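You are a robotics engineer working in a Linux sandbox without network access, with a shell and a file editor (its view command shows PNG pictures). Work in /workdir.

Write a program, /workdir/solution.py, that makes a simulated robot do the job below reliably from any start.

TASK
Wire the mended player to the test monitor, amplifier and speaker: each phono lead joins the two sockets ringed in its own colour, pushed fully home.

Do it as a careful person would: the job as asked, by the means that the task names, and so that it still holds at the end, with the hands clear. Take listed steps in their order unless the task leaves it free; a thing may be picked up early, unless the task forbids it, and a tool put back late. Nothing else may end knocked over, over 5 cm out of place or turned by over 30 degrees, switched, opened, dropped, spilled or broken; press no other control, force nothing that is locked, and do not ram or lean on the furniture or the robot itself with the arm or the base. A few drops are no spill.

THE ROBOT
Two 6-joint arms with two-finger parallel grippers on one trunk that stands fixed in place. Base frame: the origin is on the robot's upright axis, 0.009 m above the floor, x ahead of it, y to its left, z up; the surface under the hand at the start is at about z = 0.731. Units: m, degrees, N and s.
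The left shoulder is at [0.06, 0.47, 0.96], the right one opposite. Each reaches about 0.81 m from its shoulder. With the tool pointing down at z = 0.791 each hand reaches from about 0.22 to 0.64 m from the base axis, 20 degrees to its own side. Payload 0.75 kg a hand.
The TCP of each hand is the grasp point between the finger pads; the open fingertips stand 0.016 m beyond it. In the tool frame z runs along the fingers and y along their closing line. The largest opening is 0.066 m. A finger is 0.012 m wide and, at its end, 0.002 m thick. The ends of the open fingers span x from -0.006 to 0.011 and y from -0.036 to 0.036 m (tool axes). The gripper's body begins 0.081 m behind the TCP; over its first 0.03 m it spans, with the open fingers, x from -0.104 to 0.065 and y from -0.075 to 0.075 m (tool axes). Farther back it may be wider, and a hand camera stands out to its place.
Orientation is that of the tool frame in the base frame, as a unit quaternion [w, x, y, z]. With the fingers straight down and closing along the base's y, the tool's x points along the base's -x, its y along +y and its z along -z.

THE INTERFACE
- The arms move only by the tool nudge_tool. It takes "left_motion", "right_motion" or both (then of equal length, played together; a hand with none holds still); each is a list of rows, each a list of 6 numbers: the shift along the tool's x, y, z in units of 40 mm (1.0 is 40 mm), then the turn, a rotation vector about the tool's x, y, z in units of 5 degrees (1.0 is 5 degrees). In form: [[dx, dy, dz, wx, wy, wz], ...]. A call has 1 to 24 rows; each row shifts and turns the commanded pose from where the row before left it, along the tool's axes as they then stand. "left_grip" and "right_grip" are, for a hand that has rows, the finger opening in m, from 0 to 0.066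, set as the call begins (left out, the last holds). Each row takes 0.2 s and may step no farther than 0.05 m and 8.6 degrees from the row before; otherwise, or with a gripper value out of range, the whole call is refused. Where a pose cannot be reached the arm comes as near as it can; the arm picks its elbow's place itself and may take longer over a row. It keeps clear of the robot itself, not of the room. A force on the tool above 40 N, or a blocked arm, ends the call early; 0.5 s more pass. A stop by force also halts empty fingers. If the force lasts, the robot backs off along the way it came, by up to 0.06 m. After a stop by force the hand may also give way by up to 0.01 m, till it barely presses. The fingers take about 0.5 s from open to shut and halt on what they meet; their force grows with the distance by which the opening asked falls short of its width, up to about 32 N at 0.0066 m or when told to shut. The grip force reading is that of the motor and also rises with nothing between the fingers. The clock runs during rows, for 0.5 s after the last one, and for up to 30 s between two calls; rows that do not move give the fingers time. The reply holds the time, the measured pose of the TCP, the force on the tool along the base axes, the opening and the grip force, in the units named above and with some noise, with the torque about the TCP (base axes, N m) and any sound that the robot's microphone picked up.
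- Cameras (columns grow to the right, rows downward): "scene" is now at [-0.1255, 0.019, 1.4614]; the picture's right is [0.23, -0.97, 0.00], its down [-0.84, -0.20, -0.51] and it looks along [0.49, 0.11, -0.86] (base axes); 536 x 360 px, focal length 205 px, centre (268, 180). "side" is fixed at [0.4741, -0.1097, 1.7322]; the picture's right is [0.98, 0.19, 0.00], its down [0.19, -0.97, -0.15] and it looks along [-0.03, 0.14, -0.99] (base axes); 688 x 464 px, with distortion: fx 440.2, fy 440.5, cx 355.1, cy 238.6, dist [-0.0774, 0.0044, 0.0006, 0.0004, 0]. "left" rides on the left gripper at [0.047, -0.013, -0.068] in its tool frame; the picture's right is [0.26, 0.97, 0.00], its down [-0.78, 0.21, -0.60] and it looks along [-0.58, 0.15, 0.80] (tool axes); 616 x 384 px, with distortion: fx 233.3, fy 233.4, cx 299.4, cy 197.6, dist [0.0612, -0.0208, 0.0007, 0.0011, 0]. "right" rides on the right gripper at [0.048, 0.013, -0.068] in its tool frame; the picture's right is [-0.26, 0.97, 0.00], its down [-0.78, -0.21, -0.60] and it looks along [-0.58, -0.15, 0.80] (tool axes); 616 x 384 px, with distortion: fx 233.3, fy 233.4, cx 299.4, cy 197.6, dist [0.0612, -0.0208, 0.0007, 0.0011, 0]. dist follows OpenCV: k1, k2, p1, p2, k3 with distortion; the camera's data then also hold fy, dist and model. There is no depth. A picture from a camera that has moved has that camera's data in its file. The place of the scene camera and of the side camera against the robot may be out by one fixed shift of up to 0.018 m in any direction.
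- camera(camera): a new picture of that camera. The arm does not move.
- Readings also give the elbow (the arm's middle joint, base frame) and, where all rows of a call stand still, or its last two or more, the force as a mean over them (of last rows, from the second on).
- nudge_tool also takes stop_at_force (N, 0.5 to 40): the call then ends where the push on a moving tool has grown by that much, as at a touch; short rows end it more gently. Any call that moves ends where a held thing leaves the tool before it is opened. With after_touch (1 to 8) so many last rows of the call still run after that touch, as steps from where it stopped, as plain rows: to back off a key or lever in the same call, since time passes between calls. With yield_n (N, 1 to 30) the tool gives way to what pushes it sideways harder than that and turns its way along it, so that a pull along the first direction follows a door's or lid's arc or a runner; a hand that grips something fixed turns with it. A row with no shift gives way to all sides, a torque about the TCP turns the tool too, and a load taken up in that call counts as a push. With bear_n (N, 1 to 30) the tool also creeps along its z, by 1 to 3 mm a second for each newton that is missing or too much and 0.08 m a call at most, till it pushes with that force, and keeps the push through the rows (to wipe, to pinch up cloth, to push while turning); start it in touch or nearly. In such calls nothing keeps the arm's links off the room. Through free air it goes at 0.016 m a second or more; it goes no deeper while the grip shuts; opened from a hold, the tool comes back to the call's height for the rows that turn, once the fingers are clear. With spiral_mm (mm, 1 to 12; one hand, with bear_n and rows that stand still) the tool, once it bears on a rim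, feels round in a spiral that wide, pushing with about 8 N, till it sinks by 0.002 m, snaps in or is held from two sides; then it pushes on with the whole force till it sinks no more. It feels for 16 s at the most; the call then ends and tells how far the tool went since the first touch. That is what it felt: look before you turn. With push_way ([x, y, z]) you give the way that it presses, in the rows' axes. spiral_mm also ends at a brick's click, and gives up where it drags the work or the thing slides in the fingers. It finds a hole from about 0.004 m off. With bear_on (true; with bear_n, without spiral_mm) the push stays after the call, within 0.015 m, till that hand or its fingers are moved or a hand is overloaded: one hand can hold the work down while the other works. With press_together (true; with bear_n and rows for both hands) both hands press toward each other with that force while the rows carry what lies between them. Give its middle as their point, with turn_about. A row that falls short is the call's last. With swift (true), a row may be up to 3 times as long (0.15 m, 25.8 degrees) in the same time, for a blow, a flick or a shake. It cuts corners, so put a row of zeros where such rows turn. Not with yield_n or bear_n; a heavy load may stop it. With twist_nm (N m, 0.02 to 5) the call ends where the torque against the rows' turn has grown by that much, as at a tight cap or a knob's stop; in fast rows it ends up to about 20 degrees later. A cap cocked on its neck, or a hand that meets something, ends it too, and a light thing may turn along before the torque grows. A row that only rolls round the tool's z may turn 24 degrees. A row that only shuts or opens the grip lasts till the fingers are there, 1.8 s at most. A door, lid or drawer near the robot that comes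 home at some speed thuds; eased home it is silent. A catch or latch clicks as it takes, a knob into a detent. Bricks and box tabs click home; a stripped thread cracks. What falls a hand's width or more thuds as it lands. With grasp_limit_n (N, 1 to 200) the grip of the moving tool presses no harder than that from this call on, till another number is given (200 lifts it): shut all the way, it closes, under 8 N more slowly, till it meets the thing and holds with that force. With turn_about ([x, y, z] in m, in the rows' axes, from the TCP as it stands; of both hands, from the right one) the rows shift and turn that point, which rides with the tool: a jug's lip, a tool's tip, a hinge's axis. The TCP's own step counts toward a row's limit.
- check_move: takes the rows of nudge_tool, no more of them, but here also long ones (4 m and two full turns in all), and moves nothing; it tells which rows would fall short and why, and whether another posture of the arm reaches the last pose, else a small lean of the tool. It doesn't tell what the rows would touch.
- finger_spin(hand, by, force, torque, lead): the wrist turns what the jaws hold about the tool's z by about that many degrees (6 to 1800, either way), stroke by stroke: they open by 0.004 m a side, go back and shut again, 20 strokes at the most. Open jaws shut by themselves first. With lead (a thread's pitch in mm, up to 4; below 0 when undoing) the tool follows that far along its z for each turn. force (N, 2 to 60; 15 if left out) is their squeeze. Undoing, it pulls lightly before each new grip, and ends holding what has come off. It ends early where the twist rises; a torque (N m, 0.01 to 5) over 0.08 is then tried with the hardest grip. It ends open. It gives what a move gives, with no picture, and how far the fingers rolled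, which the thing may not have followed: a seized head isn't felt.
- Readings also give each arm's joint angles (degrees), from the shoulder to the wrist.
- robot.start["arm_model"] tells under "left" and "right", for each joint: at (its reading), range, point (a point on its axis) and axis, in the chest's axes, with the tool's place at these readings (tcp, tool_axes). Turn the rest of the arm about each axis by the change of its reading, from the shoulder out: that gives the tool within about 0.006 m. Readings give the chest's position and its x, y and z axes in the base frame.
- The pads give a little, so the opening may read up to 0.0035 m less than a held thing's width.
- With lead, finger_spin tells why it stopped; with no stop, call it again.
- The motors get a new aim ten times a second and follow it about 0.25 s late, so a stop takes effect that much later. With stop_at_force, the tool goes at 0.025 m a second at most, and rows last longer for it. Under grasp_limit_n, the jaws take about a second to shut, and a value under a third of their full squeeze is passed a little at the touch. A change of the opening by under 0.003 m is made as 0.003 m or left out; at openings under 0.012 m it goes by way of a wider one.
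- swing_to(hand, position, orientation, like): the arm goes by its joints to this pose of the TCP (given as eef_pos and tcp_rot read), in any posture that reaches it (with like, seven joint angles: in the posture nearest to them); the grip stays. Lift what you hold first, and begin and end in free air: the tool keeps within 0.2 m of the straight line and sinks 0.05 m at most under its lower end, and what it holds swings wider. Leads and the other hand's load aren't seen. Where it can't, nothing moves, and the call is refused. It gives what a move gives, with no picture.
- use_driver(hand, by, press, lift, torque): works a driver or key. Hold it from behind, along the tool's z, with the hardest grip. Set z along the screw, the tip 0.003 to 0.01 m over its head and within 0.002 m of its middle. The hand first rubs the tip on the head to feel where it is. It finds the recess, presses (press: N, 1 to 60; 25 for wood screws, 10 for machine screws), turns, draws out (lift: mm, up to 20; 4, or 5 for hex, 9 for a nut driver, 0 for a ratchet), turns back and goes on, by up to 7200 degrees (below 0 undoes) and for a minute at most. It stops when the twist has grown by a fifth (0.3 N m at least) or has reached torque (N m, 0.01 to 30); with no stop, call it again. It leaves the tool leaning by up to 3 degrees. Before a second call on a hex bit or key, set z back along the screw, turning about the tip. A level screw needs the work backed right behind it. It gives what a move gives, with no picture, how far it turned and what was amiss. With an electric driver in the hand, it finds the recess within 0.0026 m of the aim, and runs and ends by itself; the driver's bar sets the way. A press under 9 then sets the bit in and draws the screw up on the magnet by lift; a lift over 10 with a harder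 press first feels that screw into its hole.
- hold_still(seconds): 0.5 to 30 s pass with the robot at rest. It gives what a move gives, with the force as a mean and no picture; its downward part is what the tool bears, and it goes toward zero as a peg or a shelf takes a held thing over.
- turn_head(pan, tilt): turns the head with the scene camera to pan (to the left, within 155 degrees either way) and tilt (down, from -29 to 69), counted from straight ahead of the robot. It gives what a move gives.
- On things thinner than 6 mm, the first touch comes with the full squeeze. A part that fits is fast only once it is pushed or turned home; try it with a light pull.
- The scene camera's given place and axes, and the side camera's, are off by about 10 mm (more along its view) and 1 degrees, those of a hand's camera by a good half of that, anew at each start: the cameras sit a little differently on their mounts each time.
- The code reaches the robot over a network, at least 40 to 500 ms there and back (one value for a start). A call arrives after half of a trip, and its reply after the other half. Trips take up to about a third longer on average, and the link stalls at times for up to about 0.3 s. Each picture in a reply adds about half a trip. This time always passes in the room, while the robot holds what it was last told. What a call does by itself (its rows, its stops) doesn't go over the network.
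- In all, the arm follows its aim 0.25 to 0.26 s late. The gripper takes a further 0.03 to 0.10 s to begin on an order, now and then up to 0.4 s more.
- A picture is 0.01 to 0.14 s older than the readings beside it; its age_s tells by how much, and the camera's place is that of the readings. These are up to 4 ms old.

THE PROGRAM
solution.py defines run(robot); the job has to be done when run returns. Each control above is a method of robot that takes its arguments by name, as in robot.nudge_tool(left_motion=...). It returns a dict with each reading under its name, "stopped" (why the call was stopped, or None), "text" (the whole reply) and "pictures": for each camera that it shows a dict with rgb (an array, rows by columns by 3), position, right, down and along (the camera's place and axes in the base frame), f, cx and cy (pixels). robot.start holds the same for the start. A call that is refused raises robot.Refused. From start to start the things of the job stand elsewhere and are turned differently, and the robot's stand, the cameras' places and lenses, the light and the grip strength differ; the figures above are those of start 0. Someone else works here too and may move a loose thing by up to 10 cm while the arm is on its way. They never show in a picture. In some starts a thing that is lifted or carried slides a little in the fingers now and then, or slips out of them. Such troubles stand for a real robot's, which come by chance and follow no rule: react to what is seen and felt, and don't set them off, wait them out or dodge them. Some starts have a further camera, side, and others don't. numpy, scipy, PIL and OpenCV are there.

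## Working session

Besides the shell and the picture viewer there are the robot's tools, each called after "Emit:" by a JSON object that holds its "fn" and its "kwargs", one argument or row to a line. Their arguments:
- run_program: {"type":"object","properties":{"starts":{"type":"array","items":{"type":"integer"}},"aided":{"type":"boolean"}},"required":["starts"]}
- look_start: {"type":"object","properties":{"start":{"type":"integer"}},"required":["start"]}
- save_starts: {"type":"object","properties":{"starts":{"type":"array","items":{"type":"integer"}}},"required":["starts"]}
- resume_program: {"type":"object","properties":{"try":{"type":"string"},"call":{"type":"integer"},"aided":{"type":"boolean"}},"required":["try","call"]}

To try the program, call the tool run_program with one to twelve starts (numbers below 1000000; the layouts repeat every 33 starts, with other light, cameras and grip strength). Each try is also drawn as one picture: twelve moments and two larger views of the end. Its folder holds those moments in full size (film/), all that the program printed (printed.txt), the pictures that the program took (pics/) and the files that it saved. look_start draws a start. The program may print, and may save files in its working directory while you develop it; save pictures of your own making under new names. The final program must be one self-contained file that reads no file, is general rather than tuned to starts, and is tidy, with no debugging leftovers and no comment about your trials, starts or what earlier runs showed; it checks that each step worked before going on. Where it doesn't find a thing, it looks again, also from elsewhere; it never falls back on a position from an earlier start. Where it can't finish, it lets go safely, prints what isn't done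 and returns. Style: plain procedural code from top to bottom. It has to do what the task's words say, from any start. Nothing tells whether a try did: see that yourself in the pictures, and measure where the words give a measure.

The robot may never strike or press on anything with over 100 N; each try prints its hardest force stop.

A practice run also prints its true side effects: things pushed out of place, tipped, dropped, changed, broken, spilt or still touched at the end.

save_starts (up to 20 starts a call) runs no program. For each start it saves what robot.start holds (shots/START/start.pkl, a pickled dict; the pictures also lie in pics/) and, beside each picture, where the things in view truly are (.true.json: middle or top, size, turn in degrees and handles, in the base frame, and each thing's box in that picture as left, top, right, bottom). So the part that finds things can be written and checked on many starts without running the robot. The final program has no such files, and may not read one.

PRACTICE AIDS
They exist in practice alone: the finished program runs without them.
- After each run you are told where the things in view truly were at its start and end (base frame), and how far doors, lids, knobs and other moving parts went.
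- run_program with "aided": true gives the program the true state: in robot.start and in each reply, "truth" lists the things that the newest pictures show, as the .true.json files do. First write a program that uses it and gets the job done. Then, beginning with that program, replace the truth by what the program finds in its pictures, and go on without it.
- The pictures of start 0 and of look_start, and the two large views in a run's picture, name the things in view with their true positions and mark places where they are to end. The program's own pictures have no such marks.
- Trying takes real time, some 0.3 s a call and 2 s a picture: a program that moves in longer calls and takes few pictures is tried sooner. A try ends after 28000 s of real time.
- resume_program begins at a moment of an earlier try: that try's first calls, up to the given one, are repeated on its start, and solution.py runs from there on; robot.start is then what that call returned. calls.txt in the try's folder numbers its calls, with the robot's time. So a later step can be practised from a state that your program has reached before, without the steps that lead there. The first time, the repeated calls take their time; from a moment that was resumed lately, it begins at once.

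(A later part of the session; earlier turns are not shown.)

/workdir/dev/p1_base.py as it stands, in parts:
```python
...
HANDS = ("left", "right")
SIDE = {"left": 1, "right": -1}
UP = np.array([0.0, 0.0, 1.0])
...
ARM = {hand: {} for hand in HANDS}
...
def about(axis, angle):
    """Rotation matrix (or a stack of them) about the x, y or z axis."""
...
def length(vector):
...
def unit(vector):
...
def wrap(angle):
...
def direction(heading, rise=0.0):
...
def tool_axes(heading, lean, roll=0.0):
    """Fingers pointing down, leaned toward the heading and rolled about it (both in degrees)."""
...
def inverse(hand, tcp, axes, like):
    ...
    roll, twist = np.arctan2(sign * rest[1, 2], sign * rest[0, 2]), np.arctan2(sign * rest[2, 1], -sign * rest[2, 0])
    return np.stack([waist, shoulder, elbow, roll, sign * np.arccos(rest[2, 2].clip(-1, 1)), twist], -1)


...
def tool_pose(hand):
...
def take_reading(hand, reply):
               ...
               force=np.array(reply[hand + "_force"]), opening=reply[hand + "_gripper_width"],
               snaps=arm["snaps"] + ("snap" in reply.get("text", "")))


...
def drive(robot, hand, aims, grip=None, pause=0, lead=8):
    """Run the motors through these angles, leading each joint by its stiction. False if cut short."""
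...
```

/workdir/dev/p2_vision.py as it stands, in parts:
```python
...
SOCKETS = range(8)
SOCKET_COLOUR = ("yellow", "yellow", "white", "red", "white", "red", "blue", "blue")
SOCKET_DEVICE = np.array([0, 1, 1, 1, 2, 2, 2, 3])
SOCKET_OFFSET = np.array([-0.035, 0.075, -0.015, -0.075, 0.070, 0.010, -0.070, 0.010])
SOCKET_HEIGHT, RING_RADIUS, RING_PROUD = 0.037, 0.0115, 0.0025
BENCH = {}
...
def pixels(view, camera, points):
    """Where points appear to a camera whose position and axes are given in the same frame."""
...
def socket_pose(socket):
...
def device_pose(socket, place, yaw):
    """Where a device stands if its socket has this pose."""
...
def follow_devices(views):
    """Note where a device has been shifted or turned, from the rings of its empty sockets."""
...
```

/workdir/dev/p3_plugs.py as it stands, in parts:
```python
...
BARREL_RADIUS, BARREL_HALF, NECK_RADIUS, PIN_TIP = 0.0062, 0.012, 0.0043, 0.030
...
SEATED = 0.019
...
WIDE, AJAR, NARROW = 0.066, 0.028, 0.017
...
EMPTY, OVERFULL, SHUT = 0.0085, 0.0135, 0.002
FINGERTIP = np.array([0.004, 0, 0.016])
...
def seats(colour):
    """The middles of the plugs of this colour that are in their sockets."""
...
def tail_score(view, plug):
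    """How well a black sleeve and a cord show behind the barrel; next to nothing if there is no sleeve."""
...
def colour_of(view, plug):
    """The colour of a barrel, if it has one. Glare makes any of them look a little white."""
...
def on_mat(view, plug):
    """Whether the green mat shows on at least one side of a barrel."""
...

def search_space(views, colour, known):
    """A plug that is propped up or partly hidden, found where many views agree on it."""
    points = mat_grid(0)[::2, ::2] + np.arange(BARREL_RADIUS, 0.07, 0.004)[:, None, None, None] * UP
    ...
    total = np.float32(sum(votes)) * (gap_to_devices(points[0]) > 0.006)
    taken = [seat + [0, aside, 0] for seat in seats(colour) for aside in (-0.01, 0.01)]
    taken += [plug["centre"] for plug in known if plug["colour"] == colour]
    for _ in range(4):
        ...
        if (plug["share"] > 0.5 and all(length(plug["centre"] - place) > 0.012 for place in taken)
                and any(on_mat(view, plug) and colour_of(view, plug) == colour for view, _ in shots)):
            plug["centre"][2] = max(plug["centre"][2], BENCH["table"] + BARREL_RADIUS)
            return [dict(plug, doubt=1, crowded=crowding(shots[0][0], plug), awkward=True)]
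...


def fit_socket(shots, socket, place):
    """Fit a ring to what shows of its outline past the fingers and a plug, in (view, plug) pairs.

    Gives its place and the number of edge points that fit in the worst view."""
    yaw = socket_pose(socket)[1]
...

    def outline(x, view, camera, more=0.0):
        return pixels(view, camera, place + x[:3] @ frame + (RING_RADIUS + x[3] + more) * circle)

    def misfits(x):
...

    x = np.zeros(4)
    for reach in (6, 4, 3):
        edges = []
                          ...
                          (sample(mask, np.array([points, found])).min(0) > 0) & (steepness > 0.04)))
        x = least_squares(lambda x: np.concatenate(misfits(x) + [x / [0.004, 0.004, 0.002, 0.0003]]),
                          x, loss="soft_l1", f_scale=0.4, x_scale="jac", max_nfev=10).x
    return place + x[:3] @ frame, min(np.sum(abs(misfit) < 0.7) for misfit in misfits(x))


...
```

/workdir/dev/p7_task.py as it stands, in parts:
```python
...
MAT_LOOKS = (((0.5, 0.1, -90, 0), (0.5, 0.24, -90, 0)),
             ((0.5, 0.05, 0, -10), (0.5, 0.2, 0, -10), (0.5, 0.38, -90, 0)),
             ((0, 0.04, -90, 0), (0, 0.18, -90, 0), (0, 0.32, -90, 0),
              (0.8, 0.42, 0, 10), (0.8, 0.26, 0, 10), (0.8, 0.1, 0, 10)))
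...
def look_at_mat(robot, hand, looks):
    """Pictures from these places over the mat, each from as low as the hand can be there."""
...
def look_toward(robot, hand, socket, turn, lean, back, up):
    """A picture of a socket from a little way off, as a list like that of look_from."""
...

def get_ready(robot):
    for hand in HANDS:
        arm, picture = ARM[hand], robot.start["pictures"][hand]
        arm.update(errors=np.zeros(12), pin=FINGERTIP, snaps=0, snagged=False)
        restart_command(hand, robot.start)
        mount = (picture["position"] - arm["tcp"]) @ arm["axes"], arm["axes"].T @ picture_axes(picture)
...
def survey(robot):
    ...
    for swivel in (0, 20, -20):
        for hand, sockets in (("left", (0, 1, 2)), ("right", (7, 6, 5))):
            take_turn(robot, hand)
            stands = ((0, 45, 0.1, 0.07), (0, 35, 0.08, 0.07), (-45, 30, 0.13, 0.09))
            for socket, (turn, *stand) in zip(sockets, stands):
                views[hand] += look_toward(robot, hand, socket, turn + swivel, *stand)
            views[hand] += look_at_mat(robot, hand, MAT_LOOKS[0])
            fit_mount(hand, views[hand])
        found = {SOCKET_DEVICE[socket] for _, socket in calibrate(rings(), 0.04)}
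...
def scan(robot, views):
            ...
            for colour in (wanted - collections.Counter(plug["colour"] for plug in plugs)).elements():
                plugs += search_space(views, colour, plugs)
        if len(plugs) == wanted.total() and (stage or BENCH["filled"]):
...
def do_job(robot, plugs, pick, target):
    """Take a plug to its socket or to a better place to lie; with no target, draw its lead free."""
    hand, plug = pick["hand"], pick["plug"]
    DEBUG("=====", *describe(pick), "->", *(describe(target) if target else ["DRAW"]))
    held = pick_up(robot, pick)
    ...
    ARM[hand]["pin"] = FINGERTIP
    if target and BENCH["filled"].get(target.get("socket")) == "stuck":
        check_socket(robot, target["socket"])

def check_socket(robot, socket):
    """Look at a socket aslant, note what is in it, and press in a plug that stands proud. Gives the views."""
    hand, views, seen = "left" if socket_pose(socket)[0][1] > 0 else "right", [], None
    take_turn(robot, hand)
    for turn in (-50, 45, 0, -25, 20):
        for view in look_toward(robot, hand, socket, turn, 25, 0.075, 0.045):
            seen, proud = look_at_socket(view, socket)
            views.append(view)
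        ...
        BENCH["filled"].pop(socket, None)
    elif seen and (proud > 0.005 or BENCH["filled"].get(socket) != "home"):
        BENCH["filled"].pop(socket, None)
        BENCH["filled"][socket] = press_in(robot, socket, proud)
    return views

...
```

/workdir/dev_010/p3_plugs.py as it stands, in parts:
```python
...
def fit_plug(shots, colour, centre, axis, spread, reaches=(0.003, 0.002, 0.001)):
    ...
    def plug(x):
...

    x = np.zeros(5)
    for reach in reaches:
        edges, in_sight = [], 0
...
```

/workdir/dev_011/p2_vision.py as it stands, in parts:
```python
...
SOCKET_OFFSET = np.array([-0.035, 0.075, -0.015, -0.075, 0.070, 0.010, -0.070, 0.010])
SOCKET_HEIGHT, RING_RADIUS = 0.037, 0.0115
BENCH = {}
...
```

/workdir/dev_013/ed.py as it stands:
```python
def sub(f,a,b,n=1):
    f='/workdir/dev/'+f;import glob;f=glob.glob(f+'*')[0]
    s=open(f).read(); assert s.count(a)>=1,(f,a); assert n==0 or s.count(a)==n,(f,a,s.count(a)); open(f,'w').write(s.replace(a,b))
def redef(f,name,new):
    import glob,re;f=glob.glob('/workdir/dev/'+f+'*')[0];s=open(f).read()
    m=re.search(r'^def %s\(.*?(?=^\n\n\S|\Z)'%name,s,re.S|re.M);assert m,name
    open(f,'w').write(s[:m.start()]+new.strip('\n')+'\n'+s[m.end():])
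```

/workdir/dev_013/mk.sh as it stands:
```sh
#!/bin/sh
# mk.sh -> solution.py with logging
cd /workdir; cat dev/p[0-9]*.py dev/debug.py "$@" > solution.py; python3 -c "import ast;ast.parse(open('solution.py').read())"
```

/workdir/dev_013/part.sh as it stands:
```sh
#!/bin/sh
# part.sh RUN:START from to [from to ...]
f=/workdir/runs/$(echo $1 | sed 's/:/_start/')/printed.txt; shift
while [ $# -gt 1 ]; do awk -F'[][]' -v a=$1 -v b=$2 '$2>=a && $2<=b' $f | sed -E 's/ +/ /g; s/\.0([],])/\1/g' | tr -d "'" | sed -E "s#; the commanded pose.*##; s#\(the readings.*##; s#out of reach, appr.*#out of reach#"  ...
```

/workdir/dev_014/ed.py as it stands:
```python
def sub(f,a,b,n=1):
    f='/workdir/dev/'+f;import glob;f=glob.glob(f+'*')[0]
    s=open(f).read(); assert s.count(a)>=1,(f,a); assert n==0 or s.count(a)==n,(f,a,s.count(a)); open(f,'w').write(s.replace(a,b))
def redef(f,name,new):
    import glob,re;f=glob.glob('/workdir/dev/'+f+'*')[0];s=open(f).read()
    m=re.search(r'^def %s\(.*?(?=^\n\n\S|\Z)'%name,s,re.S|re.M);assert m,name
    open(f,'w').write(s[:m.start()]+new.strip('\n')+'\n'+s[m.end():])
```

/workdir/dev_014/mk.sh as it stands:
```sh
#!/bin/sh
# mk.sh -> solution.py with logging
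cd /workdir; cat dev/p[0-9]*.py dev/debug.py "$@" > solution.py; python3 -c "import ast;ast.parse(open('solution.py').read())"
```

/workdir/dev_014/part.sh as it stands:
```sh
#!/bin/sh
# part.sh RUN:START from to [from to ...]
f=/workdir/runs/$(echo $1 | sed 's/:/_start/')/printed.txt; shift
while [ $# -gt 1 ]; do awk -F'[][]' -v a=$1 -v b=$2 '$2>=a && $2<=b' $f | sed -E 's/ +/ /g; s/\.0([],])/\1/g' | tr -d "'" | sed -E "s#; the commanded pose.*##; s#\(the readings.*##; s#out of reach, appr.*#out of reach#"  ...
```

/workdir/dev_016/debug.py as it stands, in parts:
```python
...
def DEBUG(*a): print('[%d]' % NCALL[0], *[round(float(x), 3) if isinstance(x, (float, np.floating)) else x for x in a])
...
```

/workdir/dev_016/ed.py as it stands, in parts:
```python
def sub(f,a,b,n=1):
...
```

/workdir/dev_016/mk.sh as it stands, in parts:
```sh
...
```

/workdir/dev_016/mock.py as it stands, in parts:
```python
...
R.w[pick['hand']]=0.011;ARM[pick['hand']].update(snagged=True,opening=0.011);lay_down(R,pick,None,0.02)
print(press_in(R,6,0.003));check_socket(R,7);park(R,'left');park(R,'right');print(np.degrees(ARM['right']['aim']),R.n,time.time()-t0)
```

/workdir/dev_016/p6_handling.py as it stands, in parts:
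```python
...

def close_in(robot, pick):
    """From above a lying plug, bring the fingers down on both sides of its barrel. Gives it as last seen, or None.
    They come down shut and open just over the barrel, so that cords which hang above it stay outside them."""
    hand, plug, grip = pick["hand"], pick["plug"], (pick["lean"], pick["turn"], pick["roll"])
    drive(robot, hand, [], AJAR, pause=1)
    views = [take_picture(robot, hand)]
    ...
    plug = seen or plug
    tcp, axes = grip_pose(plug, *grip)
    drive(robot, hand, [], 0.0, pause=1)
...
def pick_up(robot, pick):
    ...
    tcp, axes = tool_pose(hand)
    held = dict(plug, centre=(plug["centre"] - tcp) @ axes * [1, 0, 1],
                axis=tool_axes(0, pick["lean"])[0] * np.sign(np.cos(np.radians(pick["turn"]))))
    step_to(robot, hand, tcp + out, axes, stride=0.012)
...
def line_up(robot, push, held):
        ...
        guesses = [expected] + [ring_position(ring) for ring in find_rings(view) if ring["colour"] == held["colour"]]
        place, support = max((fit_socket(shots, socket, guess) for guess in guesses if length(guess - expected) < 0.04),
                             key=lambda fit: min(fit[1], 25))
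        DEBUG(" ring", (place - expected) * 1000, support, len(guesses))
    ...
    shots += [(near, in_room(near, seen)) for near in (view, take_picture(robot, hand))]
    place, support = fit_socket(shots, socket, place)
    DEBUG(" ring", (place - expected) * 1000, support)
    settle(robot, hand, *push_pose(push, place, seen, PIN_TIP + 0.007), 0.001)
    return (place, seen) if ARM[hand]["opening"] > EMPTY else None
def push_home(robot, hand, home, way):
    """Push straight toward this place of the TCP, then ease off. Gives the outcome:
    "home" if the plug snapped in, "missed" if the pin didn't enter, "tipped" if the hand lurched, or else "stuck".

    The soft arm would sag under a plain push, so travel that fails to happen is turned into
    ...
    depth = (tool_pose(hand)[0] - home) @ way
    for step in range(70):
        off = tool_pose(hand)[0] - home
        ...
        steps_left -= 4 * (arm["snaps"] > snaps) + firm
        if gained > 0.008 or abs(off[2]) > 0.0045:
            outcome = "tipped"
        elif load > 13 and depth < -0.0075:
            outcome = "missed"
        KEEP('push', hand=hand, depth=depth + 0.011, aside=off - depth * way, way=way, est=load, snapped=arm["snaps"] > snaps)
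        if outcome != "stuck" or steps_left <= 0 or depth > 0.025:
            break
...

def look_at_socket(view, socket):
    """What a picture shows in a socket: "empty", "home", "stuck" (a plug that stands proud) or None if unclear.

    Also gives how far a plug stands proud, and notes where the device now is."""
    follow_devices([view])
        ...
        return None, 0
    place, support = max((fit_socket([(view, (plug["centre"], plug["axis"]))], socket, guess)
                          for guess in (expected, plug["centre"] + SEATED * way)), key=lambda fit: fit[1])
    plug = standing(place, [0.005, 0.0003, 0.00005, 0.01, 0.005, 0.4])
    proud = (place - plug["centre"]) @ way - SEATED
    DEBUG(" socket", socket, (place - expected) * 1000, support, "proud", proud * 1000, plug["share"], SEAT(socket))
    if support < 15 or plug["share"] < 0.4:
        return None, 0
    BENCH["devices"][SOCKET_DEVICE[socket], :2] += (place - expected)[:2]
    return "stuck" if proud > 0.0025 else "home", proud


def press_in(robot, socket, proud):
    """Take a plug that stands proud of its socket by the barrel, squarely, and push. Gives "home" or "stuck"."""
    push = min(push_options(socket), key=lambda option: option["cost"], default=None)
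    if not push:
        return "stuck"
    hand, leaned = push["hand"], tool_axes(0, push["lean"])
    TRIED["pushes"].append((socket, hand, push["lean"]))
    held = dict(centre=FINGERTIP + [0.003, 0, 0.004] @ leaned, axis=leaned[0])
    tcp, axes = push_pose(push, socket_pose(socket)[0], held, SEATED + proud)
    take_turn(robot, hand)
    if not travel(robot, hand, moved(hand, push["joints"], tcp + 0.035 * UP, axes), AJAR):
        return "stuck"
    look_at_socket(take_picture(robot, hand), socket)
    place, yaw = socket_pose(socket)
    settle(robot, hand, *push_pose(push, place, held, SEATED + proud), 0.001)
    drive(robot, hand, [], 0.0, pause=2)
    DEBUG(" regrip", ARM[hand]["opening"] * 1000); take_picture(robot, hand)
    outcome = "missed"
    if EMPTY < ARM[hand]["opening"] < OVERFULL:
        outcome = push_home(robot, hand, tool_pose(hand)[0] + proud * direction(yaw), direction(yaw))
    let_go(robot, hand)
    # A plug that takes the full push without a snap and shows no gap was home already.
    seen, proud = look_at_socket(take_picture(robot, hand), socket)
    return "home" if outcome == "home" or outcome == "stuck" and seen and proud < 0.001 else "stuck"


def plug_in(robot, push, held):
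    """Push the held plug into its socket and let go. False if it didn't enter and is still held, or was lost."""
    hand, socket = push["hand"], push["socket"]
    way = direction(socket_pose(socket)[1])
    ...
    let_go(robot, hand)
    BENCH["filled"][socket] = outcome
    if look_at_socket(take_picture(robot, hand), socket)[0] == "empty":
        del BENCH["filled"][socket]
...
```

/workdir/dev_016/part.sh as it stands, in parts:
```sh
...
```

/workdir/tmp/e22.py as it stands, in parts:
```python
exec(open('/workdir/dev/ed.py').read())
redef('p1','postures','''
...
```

```bash
cd /workdir && cat > tmp/e23.py <<'E'
exec(open('/workdir/dev/ed.py').read())
sub('p1','''    return np.stack([waist, shoulder, elbow, roll, sign * np.arccos(rest[2, 2].clip(-1, 1)), twist], -1)
''','''    bend = sign * np.arccos(rest[2, 2].clip(-1, 1))
    return like + wrap(np.stack([waist, shoulder, elbow, roll, bend, twist], -1) - like)
''')
# fit_socket with heading
sub('p3','''def fit_socket(shots, socket, place):
    """Fit a ring to what shows of its outline past the fingers and a plug, in (view, plug) pairs.

    Gives its place and the number of edge points that fit in the worst view."""''','''def fit_socket(shots, socket, place, swivel=0.001):
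    """Fit a ring to what shows of its outline past the fingers and a plug, in (view, plug) pairs.

    Gives the number of edge points that fit in the worst view, the ring's place, and the socket's
    heading, which may have changed by about the swivel."""''')
sub('p3','''        return pixels(view, camera, place + x[:3] @ frame + (RING_RADIUS + x[3] + more) * circle)''','''        return pixels(view, camera, place + x[:3] @ frame + (RING_RADIUS + x[3] + more) * circle @ about("z", -x[4]))''')
sub('p3','''    x = np.zeros(4)
    for reach in (6, 4, 3):''','''    x = np.zeros(5)
    for reach in (6, 4, 3):''')
sub('p3','[0.004, 0.004, 0.002, 0.0003]]','[0.004, 0.004, 0.002, 0.0003, swivel]]')
sub('p3','''    return place + x[:3] @ frame, min(np.sum(abs(misfit) < 0.7) for misfit in misfits(x))''','''    return min(np.sum(abs(misfit) < 0.7) for misfit in misfits(x)), place + x[:3] @ frame, yaw + x[4]''')
sub('p6','''        place, support = max((fit_socket(shots, socket, guess) for guess in guesses if length(guess - expected) < 0.04),
                             key=lambda fit: min(fit[1], 25))''','''        fits = [fit_socket(shots, socket, guess) for guess in guesses if length(guess - expected) < 0.04]
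        support, place, _ = max(fits, key=lambda fit: min(fit[0], 25))''')
sub('p6','''    place, support = fit_socket(shots, socket, place)
    DEBUG(" ring", (place - expected) * 1000, support)
    settle(robot, hand, *push_pose(push, place, seen, PIN_TIP + 0.007), 0.001)''','''    place = fit_socket(shots, socket, place)[1]
    DEBUG(" ring", (place - expected) * 1000)
    settle(robot, hand, *push_pose(push, place, seen, PIN_TIP + 0.007), 0.001, rounds=10)''')
sub('p6','''    """Push straight toward this place of the TCP, then ease off. Gives the outcome:
    "home" if the plug snapped in, "missed" if the pin didn't enter, "tipped" if the hand lurched, or else "stuck".
''','''    """Push straight toward this place of the TCP, then ease off. Gives the outcome: "home" if the plug snapped in,
    "missed" if the pin didn't enter, "tipped" if the hand lurched, "firm" if it bore the full push, or else "stuck".
''')
sub('p6','''        if gained > 0.008 or abs(off[2]) > 0.0045:
            outcome = "tipped"
        elif load > 13 and depth < -0.0075:
            outcome = "missed"
''','''        if depth < -0.0075 and (load > 13 or abs(off[2]) > 0.0045):
            outcome = "missed"
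        elif gained > 0.008 or abs(off[2]) > 0.0045:
            outcome = "tipped"
        elif steps_left <= 0:
            outcome = "firm"
''')
sub('p6','''outcome != "stuck" or steps_left <= 0 or depth''','''outcome != "stuck" or depth''')
sub('p6','for step in range(70):','for step in range(90):')
sub('p6','''def look_at_socket(view, socket):''','''def look_at_socket(view, socket, swivel=0.1):''')
sub('p6','''    Also gives how far a plug stands proud, and notes where the device now is."""''','''    Also gives how far a plug stands proud, and notes where the device now is, for a push may have turned it."""''')
sub('p6','''    place, support = max((fit_socket([(view, (plug["centre"], plug["axis"]))], socket, guess)
                          for guess in (expected, plug["centre"] + SEATED * way)), key=lambda fit: fit[1])
''','''    support, place, heading = max((fit_socket([(view, (plug["centre"], plug["axis"]))], socket, guess, swivel)
                                   for guess in (expected, plug["centre"] + SEATED * way)), key=lambda fit: fit[0])
''')
sub('p6','''(place - expected) * 1000, support, "proud"''','''(place - expected) * 1000, (heading - yaw) * 57.3, support, "proud"''')
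sub('p6','''    BENCH["devices"][SOCKET_DEVICE[socket], :2] += (place - expected)[:2]
''','''    turned = support > 24 and abs(heading - yaw) > 0.04
    BENCH["devices"][SOCKET_DEVICE[socket]] = device_pose(socket, place, heading if turned else yaw)
''')
sub('p6','outcome == "stuck" and seen and proud < 0.001','outcome == "firm" and seen and proud < 0.001')
sub('p6','''    BENCH["filled"][socket] = outcome
''','''    BENCH["filled"][socket] = "home" if outcome == "home" else "stuck"
''')
sub('p7','look_at_socket(view, socket)','look_at_socket(view, socket, swivel=0.001)')
# tilt
sub('p6','''def close_in(''','''def fitting_pose(pick, plug):
    """The tool's pose round a plug that may be propped up at one end, tilted with it as far as there is room."""
    hand, tilt = pick["hand"], np.degrees(plug["axis"][2]).clip(-15, 15) * np.cos(np.radians(pick["turn"]))
    for share in (1, 0.7, 0.4, 0):
        pose = grip_pose(plug, pick["lean"] + share * tilt, pick["turn"], pick["roll"])
        if clearances(hand, moved(hand, pick["joints"], *pose), pick["opening"]).min() > 0.009:
            break
    return pose


def close_in(''')
sub('p6','''    hand, plug, grip = pick["hand"], pick["plug"], (pick["lean"], pick["turn"], pick["roll"])
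''','''    hand, plug = pick["hand"], pick["plug"]
''')
sub('p6','grip_pose(plug, *grip)','fitting_pose(pick, plug)',2)
sub('p6','''    held = dict(plug, centre=(plug["centre"] - tcp) @ axes * [1, 0, 1],
                axis=tool_axes(0, pick["lean"])[0] * np.sign(np.cos(np.radians(pick["turn"]))))''','''    held = dict(plug, centre=(plug["centre"] - tcp) @ axes * [1, 0, 1], axis=unit(plug["axis"] @ axes * [1, 0, 1]))''')
# looks at the devices
sub('p7','''def get_ready(''','''def look_at_devices(robot, hand, swivel=0):
    """Pictures of the sockets on a hand's own side of the bench."""
    stands = ((swivel, 45, 0.1, 0.07), (swivel, 35, 0.08, 0.07), (swivel - 45, 30, 0.13, 0.09))
    return [view for socket, stand in zip(SOCKETS[::SIDE[hand]], stands)
            for view in look_toward(robot, hand, socket, *stand)]


def get_ready(''')
sub('p7','''        for hand, sockets in (("left", (0, 1, 2)), ("right", (7, 6, 5))):
            take_turn(robot, hand)
            stands = ((0, 45, 0.1, 0.07), (0, 35, 0.08, 0.07), (-45, 30, 0.13, 0.09))
            for socket, (turn, *stand) in zip(sockets, stands):
                views[hand] += look_toward(robot, hand, socket, turn + swivel, *stand)
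            views[hand] += look_at_mat(robot, hand, MAT_LOOKS[0])
''','''        for hand in HANDS:
            take_turn(robot, hand)
            views[hand] += look_at_devices(robot, hand, swivel) + look_at_mat(robot, hand, MAT_LOOKS[0])
''')
sub('p7','''    if target and BENCH["filled"].get(target.get("socket")) == "stuck":
        check_socket(robot, target["socket"])''','''    if not target or len(TRIED["snags"]) > snags:
        follow_devices(look_at_devices(robot, hand))
    elif BENCH["filled"].get(target.get("socket")) == "stuck":
        check_socket(robot, target["socket"])''')
sub('p7','''    hand, plug = pick["hand"], pick["plug"]
    DEBUG("====="''','''    hand, plug, snags = pick["hand"], pick["plug"], len(TRIED["snags"])
    DEBUG("====="''')
sub('p7','(0.5, 0.2, 0, -10), (0.5, 0.38, -90, 0)),','(0.5, 0.2, 0, -10), (0.3, 0.42, 0, -10), (0.5, 0.38, -90, 0)),')
E
python3 tmp/e23.py; sh dev/part.sh 016:26 0 1200 | grep -E "search|scan|FAILED|=====" | cut -c1-150 | sed -E 's/ q\[[^]]*\]//g' | tail -42; grep -h " search" runs/016_start{7,13,17,18,20,25,27,28,29,30,32}/printed.txt runs/014_*/printed.txt | cut -c1-120 | head -30
```

```text
[343] search blue [ 521.6 -220.4 783.8] [-1. -0.2 0.1] 1.476 0.607 [0.01, 0.06, 0.05]
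[343] search blue [ 511.8 -218.9 785.3] [1. 0.2 0. ] 1.399 0.812 [0.06, 0.06]
[368] search blue [ 539.4 -319.1 777.1] [ 0.3 -0.9 -0.1] 3.988 0.588 [0.03, 0.02, 0.02]
[368] scan 7 of 7 r(356,-28,115) w(428,25,-85) r(314,-41,112) w(472,28,-85) y(349,240,-73) y(306,228,-73) b(539,-319,-70 c1.0 A)
[368] ===== left 43/0/0 c0.0 (yellow, [349, 240], -73) -> left 43/None/0 c0.7 0
[468] search blue [ 517.9 -210.5 788.5] [ 0.9 -0.4 -0.1] 1.88 0.643 [0.04, 0.01, 0.01]
[468] search blue [ 537. -224.2 780.9] [-0.2 1. 0.1] 1.8 0.438 [0.09, 0.09]
[468] search blue [ 509.8 -218.3 785.7] [ 1. -0. -0.] 1.6 0.812 [0.07, 0.07]
[468] search blue [ 511.5 -217. 786.1] [0.9 0.3 0.1] 1.507 0.781 [0.13, 0.07]
[493] search blue [ 539.8 -319.8 776.1] [ 0.4 -0.9 -0. ] 3.602 0.667 [0.04, 0.02, 0.02]
[493] scan 6 of 6 r(314,-41,112) r(356,-27,115) w(428,25,-85) y(306,227,-69) w(472,28,-86) b(540,-320,-68 c1.0 A)
[493] ===== left 43/-15/0 c0.2 (yellow, [306, 227], -69) -> left 43/None/0 c0.7 1
[595] search blue [ 525.6 -313.6 789. ] [ 0.7 -0.1 -0.7] 1.8 0.731 [0.01, 0.01]
[595] scan 5 of 5 r(314,-41,112) r(356,-27,116) w(428,24,-85) w(472,28,-85) b(526,-314,-12 A)
[595] ===== right 43/0/0 c3.0 (blue, [526, -314], -12) -> right 43/0/0 c0.0 (blue, [447, -286], 0)
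[612] FAILED pick
[639] search blue [ 523.4 -312.9 791. ] [ 0.7 -0.1 -0.7] 1.8 0.712 [0.01, 0.01]
[639] scan 5 of 5 r(356,-27,115) r(314,-41,111) w(471,28,-85) w(428,25,-85) b(523,-313,-10 A)
[639] ===== right 43/20/0 c3.0 (blue, [523, -313], -10) -> right 43/0/0 c0.0 (blue, [448, -305], 0)
[657] FAILED pick
[683] search blue [ 528.2 -318.3 789.5] [ 0.5 0.3 -0.8] 1.8 0.558 [0.05, 0.03]
[683] scan 5 of 5 r(314,-41,111) r(356,-28,116) w(428,25,-85) w(471,28,-85) b(528,-318,29 c1.0 A)
[683] ===== left 15/0/10 c1.0 (white, [471, 28], -85) -> left 15/0/0 c0.0 (white, [384, 51], 30)
[745] search blue [ 517.5 -211.1 788.5] [ 0.9 -0.4 -0.2] 1.95 0.573 [0.05, 0.01, 0.01]
[745] search blue [ 524.9 -313.8 790.4] [ 0.7 -0.1 -0.7] 1.8 0.75 [0.01, 0.01]
[745] scan 5 of 5 r(314,-41,111) w(428,22,-62) r(356,-27,115) w(388,47,1) b(525,-314,-11 A)
[745] ===== left 27/0/0 c0.0 (white, [428, 22], -62) -> left 27/None/0 c1.4 2
[834] search blue [ 528.7 -226.6 787.9] [ 0.5 0.7 -0.5] 1.8 0.438 [0, 0.09]
[834] search blue [ 526.2 -218. 783.8] [ 0.5 -0.8 0.3] 1.748 0.593 [0.06, 0.06, 0.04]
[834] scan 4 of 4 r(314,-41,111) r(356,-27,115) w(388,38,-24) b(526,-218,-57 A)
[834] ===== right 35/0/0 c0.0 (red, [356, -27], 115) -> right 35/None/0 c1.4 5
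[934] search blue [ 524.6 -313.7 790.6] [ 0.7 -0.1 -0.7] 1.8 0.712 [0.01, 0.01]
[934] scan 3 of 3 w(387,38,-23) r(300,-47,117) b(525,-314,-12 A)
[934] ===== right 35/30/0 c1.2 (white, [387, 38], -23) -> right 35/None/0 c0.6 4
[1019] search blue [ 518.7 -309.1 794.9] [ 0.7 -0.3 -0.7] 1.8 0.654 [0.41, 0.01]
[1019] scan 2 of 2 r(300,-47,117) b(519,-309,-21 A)
[1019] ===== right 35/0/0 c0.0 (red, [300, -47], 117) -> right 35/None/24 c1.3 3
[1129] search blue [ 439.4 -454. 753. ] [-0.2 1. -0.2] 1.777 0.692 [0.01, 0.01]
[1129] scan 1 of 1 b(439,-454,99 A)
[1129] ===== right 15/160/0 c0.3 (blue, [439, -454], 99) -> right 15/180/0 c0.0 (blue, [410, -328], 9
[1184] scan 1 of 1 b(404,-328,95 c1.0)
[1184] ===== right 43/0/0 c0.0 (blue, [404, -328], 95) -> right 43/None/0 c0.7 7
[497]  search white [513.7 190.2 755.9] [ 0.6 -0.2 -0.8] 8.0 0.542 [0.01, 0.01, 0.01]
[497]  search white [524.2 181.9 742.6] [ 0.6  0.3 -0.7] 7.0 0.521 [0.01, 0.01, 0.01]
[497]  search white [508.9 183.9 760.4] [-0.5  0.5  0.7] 6.656 0.583 [0.01, 0.01, 0.01]
[497]  search white [279.4  44.  744.7] [-0.8  0.4 -0.5] 6.0 0.584 [0.04, 0.16, 0.01]
[313]  search white [460.8 104.  758.4] [-0.6 -0.7 -0.4] 7.0 0.854 [0.37, 0.37, 0.35]
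[715]  search red [406.1 -48.6 757.6] [-0.9  0.3 -0.3] 5.09 0.762 [0.01, 0.02, 0.01]
[409]  search white [355.1  51.  744.8] [ 0.3 -1.  -0.1] 9.0 0.656 [0.01, 0.01, 0.01]
[517]  search white [354.9  51.2 744.9] [ 0.3 -1.  -0. ] 9.0 0.688 [0.01, 0.01, 0.01]
[554]  search blue [333.4  10.4 748.3] [ 0.9  0.2 -0.3] 8.719 0.802 [0.32, 0.42, 0.34]
[602]  search blue [334.2   6.2 747.4] [ 0.9  0.5 -0.3] 8.547 0.76 [0.28, 0.4, 0.4]
[64]  search red [ 465.5 -167.7  736.8] [ 0.6  0.4 -0.7] 3.146 0.552 [0.01, 0.0, 0.0]
[64]  search red [ 522.  -195.   776.3] [ 0.5  0.2 -0.8] 2.4 0.49 [0.01, 0.0, 0.05]
[64]  search red [509.3 -33.6 774.7] [ 0.4  0.  -0.9] 1.446 0.69 [0.07, 0.0, 0.0]
[64]  search red [515.9 -24.9 765.5] [-0.4  0.9  0.3] 1.2 0.547 [0.0, 0.0]
[89]  search red [ 523.9 -195.8  772.9] [ 0.7 -0.5 -0.5] 5.976 0.483 [0.06, 0.04, 0.01]
[89]  search red [ 464.1 -169.2  738.2] [0.3 1.  0.1] 4.743 0.653 [0.54, 0.4, 0.08]
[154]  search red [ 456.4 -163.3  746.8] [-0.8  0.   0.6] 2.855 0.49 [0.0, 0.0, 0.0]
[154]  search red [504.3 -44.1 774.4] [-0.5  0.   0.8] 2.635 0.595 [0.01, 0.01, 0.0]
[154]  search red [ 523.  -195.2  774.5] [ 0.4  0.4 -0.8] 2.474 0.488 [0.0, 0.01, 0.05]
[154]  search red [ 518.7 -200.4  776.3] [ 0.7  0.6 -0.4] 1.576 0.469 [0.0, 0.04]
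[179]  search red [ 522.  -201.5  773.5] [ 0.5  0.8 -0.2] 5.912 0.444 [0.04, 0.0, 0.05]
[179]  search red [513.4 -44.5 767.9] [ 0.2  0.4 -0.9] 4.875 0.549 [0.0, 0.0, 0.0]
[179]  search red [ 463.5 -169.   738.9] [0.2 1.  0.1] 4.691 0.696 [0.51, 0.37, 0.08]
[254]  search red [ 463.3 -170.4  738.4] [ 0.3  0.9 -0. ] 5.712 0.921 [0.01, 0.01, 0.08]
[361]  search white [360.5  67.1 750.4] [ 0.2 -1.   0. ] 8.595 0.833 [0.36, 0.44, 0.28]
[361]  search white [471.2 190.4 760.8] [-0.4  0.6  0.7] 6.0 0.435 [0.01, 0.01, 0.01]
[361]  search white [464.1 220.4 772.3] [-0.4  0.7  0.6] 6.0 0.396 [0.01, 0.01, 0.01]
[361]  search white [472.3 236.6 759. ] [-0.4  0.6  0.7] 6.0 0.393 [0.01, 0.01, 0.01]
[520]  search white [361.6  66.6 749.9] [ 0.2 -1.   0.1] 8.746 0.844 [0.35, 0.45, 0.3]
[520]  search white [470.3 219.4 762.4] [ 0.1  1.  -0.2] 5.942 0.354 [0.0, 0.01, 0.01]
```

```bash
cd /workdir && cat > tmp/e24.py <<'E'
exec(open('/workdir/dev/ed.py').read())
sub('p3','''def search_space(views, colour, known):
    """A plug that is propped up or partly hidden, found where many views agree on it."""''','''def search_space(views, colour, known, least_tail):
    """A plug that is propped up or partly hidden, found where many views agree on it, as a list of one or none."""''')
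sub('p3','''    taken = [seat + [0, aside, 0] for seat in seats(colour) for aside in (-0.01, 0.01)]
''','''    taken = [socket_pose(socket)[0] - [back, aside, 0] for socket in SOCKETS if SOCKET_COLOUR[socket] == colour
             for back in (0, SEATED) for aside in (-0.01, 0.01)]
''')
sub('p3','''                and any(on_mat(view, plug) and colour_of(view, plug) == colour for view, _ in shots)):''','''                and any(on_mat(view, plug) and colour_of(view, plug) == colour for view, _ in shots)
                and np.mean([tail_score(view, plug) for view, _ in shots]) > least_tail):''')
sub('p7','search_space(views, colour, plugs)','search_space(views, colour, plugs, 0.12 if stage == 3 else 0)')
E
python3 tmp/e24.py; sh dev/mk.sh; python3 dev/lint.py | grep -v "unused local"; sed -i 's/q=ARM\[h\]\[.aim.\];p,a=forward(h,q)/q=ARM[h]["aim"];p,a=forward(h,q);p=p-ARM[h]["errors"][6:9]/' dev/mock.py; python3 dev/mock.py 016:13 0 2>&1 | cut -c1-200 | tail -15
```

```text
unused: ['RING_PROUD', 'VARIANT']
long lines: 13
scan 8 of 8 r(479,-140,114 u0.17) b(335,-194,130) b(371,-169,129) w(441,112,-80) r(439,-161,117 c0.2) w(484,120,-79) y(368,29,-84) y(324,24,-84)
3.7978246212005615 5
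===== right 0/0/-10 c1.2 q[ 39  46  81  -4  44 -72] ('red', [479.0, -140.0], 114) -> DRAW
39
===== right 27/0/0 c0.0 q[  31   39   99   35   51 -122] ('blue', [371.0, -169.0], 129) -> right 27/None/0 c1.0 q[ 28  33 102 -28  22  47] 6
FAILED push
76
 regrip 11.0
stuck
[ 18.5 -29.6 130.2  -3.2  69.7  20.9] 116 12.416701078414917
```

```bash
cd /workdir && cat > tmp/e25.py <<'E'
exec(open('/workdir/dev/ed.py').read())
sub('p6','''Gives the outcome: "home" if the plug snapped in,
    "missed" if the pin didn't enter, "tipped" if the hand lurched, "firm" if it bore the full push, or else "stuck".
''','''Gives the outcome:
    "home" if the plug snapped in, "missed" if the pin didn't enter, "tipped" if the hand lurched, or else "stuck".
''')
sub('p6','''        elif steps_left <= 0:
            outcome = "firm"
''','')
sub('p6','''outcome != "stuck" or depth''','''outcome != "stuck" or steps_left <= 0 or depth''')
sub('p6','''    BENCH["filled"][socket] = "home" if outcome == "home" else "stuck"
''','''    BENCH["filled"][socket] = outcome
''')
redef('p6','press_in','''
def press_in(robot, socket, proud):
    """Take a plug that stands proud of its socket by the barrel, squarely, push it, and note the result."""
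    was_home = BENCH["filled"].pop(socket, None) == "home"
    push = min(push_options(socket), key=lambda option: option["cost"], default=None)
    outcome = "stuck"
    if push:
        hand, leaned = push["hand"], tool_axes(0, push["lean"])
        TRIED["pushes"].append((socket, hand, push["lean"]))
        held = dict(centre=FINGERTIP + [0.003, 0, 0.004] @ leaned, axis=leaned[0])
        tcp, axes = push_pose(push, socket_pose(socket)[0], held, SEATED + proud)
        take_turn(robot, hand)
    if push and travel(robot, hand, moved(hand, push["joints"], tcp + 0.035 * UP, axes), AJAR):
        look_at_socket(take_picture(robot, hand), socket)
        place, yaw = socket_pose(socket)
        settle(robot, hand, *push_pose(push, place, held, SEATED + proud), 0.001)
        drive(robot, hand, [], 0.0, pause=2)
        DEBUG(" regrip", ARM[hand]["opening"] * 1000); take_picture(robot, hand)
        gripped = ARM[hand]["opening"]
        if EMPTY < gripped < OVERFULL:
            outcome = push_home(robot, hand, tool_pose(hand)[0] + proud * direction(yaw), direction(yaw))
        let_go(robot, hand)
        seen, proud = look_at_socket(take_picture(robot, hand), socket)
        if seen == "empty" or not seen and gripped < SHUT:
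            return
        if was_home and seen and proud < 0.001:
            outcome = "home"
    BENCH["filled"][socket] = "home" if outcome == "home" else "stuck"
''')
redef('p6','press_in','''
def grip_in_socket(robot, socket, proud):
    """Shut the fingers squarely round a plug that stands proud of its socket. Gives the hand, or None."""
    push = min(push_options(socket), key=lambda option: option["cost"], default=None)
    if not push:
        return None
    hand, leaned = push["hand"], tool_axes(0, push["lean"])
    TRIED["pushes"].append((socket, hand, push["lean"]))
    held = dict(centre=FINGERTIP + [0.003, 0, 0.004] @ leaned, axis=leaned[0])
    tcp, axes = push_pose(push, socket_pose(socket)[0], held, SEATED + proud)
    take_turn(robot, hand)
    if not travel(robot, hand, moved(hand, push["joints"], tcp + 0.035 * UP, axes), AJAR):
        return None
    look_at_socket(take_picture(robot, hand), socket)
    settle(robot, hand, *push_pose(push, socket_pose(socket)[0], held, SEATED + proud), 0.001)
    drive(robot, hand, [], 0.0, pause=2)
    DEBUG(" regrip", ARM[hand]["opening"] * 1000); take_picture(robot, hand)
    return hand


def press_in(robot, socket, proud):
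    """Push a plug that is in its socket once more, and note how it then sits."""
    was_home = BENCH["filled"].pop(socket, None) == "home"
    hand = grip_in_socket(robot, socket, proud)
    BENCH["filled"][socket] = "stuck"
    if not hand:
        return
    way, opening = direction(socket_pose(socket)[1]), ARM[hand]["opening"]
    snapped = EMPTY < opening < OVERFULL and push_home(robot, hand, tool_pose(hand)[0] + proud * way, way) == "home"
    let_go(robot, hand)
    seen, proud = look_at_socket(take_picture(robot, hand), socket)
    if seen == "empty" or not seen and opening < SHUT:
        del BENCH["filled"][socket]
    elif snapped or was_home and seen and proud < 0.001:
        BENCH["filled"][socket] = "home"
''')
sub('p7','''    hand, views, seen = "left" if socket_pose(socket)[0][1] > 0 else "right", [], None
''','''    hand, views = "left" if socket_pose(socket)[0][1] > 0 else "right", []
    state, seen, proud = BENCH["filled"].get(socket), None, 0
''')
sub('p7','''    elif seen and (proud > 0.005 or BENCH["filled"].get(socket) != "home"):
        BENCH["filled"].pop(socket, None)
        BENCH["filled"][socket] = press_in(robot, socket, proud)
''','''    elif state == "stuck" or seen and (proud > 0.005 or not state):
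        press_in(robot, socket, max(proud, 0.003))
''')
sub('p6','''    """What a picture shows in a socket: "empty", "home", "stuck" (a plug that stands proud) or None if unclear.''','''    """What a picture shows of a socket: "empty", "filled" or None if it is unclear.''')
sub('p6','''    return "stuck" if proud > 0.0025 else "home", proud''','''    return "filled", proud''')
sub('p2','SOCKET_HEIGHT, RING_RADIUS, RING_PROUD = 0.037, 0.0115, 0.0025','SOCKET_HEIGHT, RING_RADIUS = 0.037, 0.0115')
sub('debug','> 1700','> 1900')
E
python3 tmp/e25.py; sh dev/mk.sh; python3 dev/lint.py | grep -v "unused local"; python3 dev/mock.py 016:20 2 2>&1 | cut -c1-200 | tail -15; python3 - <<'E'
import pickle,glob
f=glob.glob('/workdir/shots/*/start.pkl')[0];s=pickle.load(open(f,'rb'));print(list(s),'snap' in s.get('text',''))
exec(open('/workdir/dev/load.py').read())
class R:start=s
get_ready(R);print(np.degrees(ARM['left']['joints']),s['left_joint angles'])
E
```

```text
unused: ['VARIANT']
long lines: 13
scan 6 of 6 y(441,31,-87) r(412,-45,101) w(384,133,-90 c0.3) w(428,133,-90) y(485,33,-88) r(453,-44,87 c0.1)
4.045424461364746 5
===== left 30/20/10 c2.4 q[-45  49  80 -10  20  34] ('yellow', [485.0, 33.0], -88) -> left 30/0/0 c0.0 q[-25  27 133 -77  28 136] ('yellow', [326.0, 238.0], -90)
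28
 regrip 11.0
None
[ 20.9 -29.4 130.4  -8.2  67.   21.9] 62 10.51318359375
['stopped', 'text', 't', 'left_eef_pos', 'left_tcp_rot', 'left_force', 'left_wrist_torque', 'left_gripper_width', 'left_grip_force', 'left_joint angles', 'left_elbow', 'right_eef_pos', 'right_tcp_rot', 'right_force', 'right_wrist_torque', 'right_gripper_width', 'right_grip_force', 'right_joint angles', 'right_elbow', 'chest position', 'chest axes', 'head pan, tilt', 'pictures', 'arm_model'] False
[-49.4    1.72  79.93   0.08  99.49 -49.16] [49.3, 1.7, 0.0, 79.9, 0.0, 99.6, 49.1]
```

```bash
cd /workdir && sed -i 's/reply.get("text", "")/reply["text"]/' dev/p1_base.py && sh dev/mk.sh
```

```text
(no output)
```

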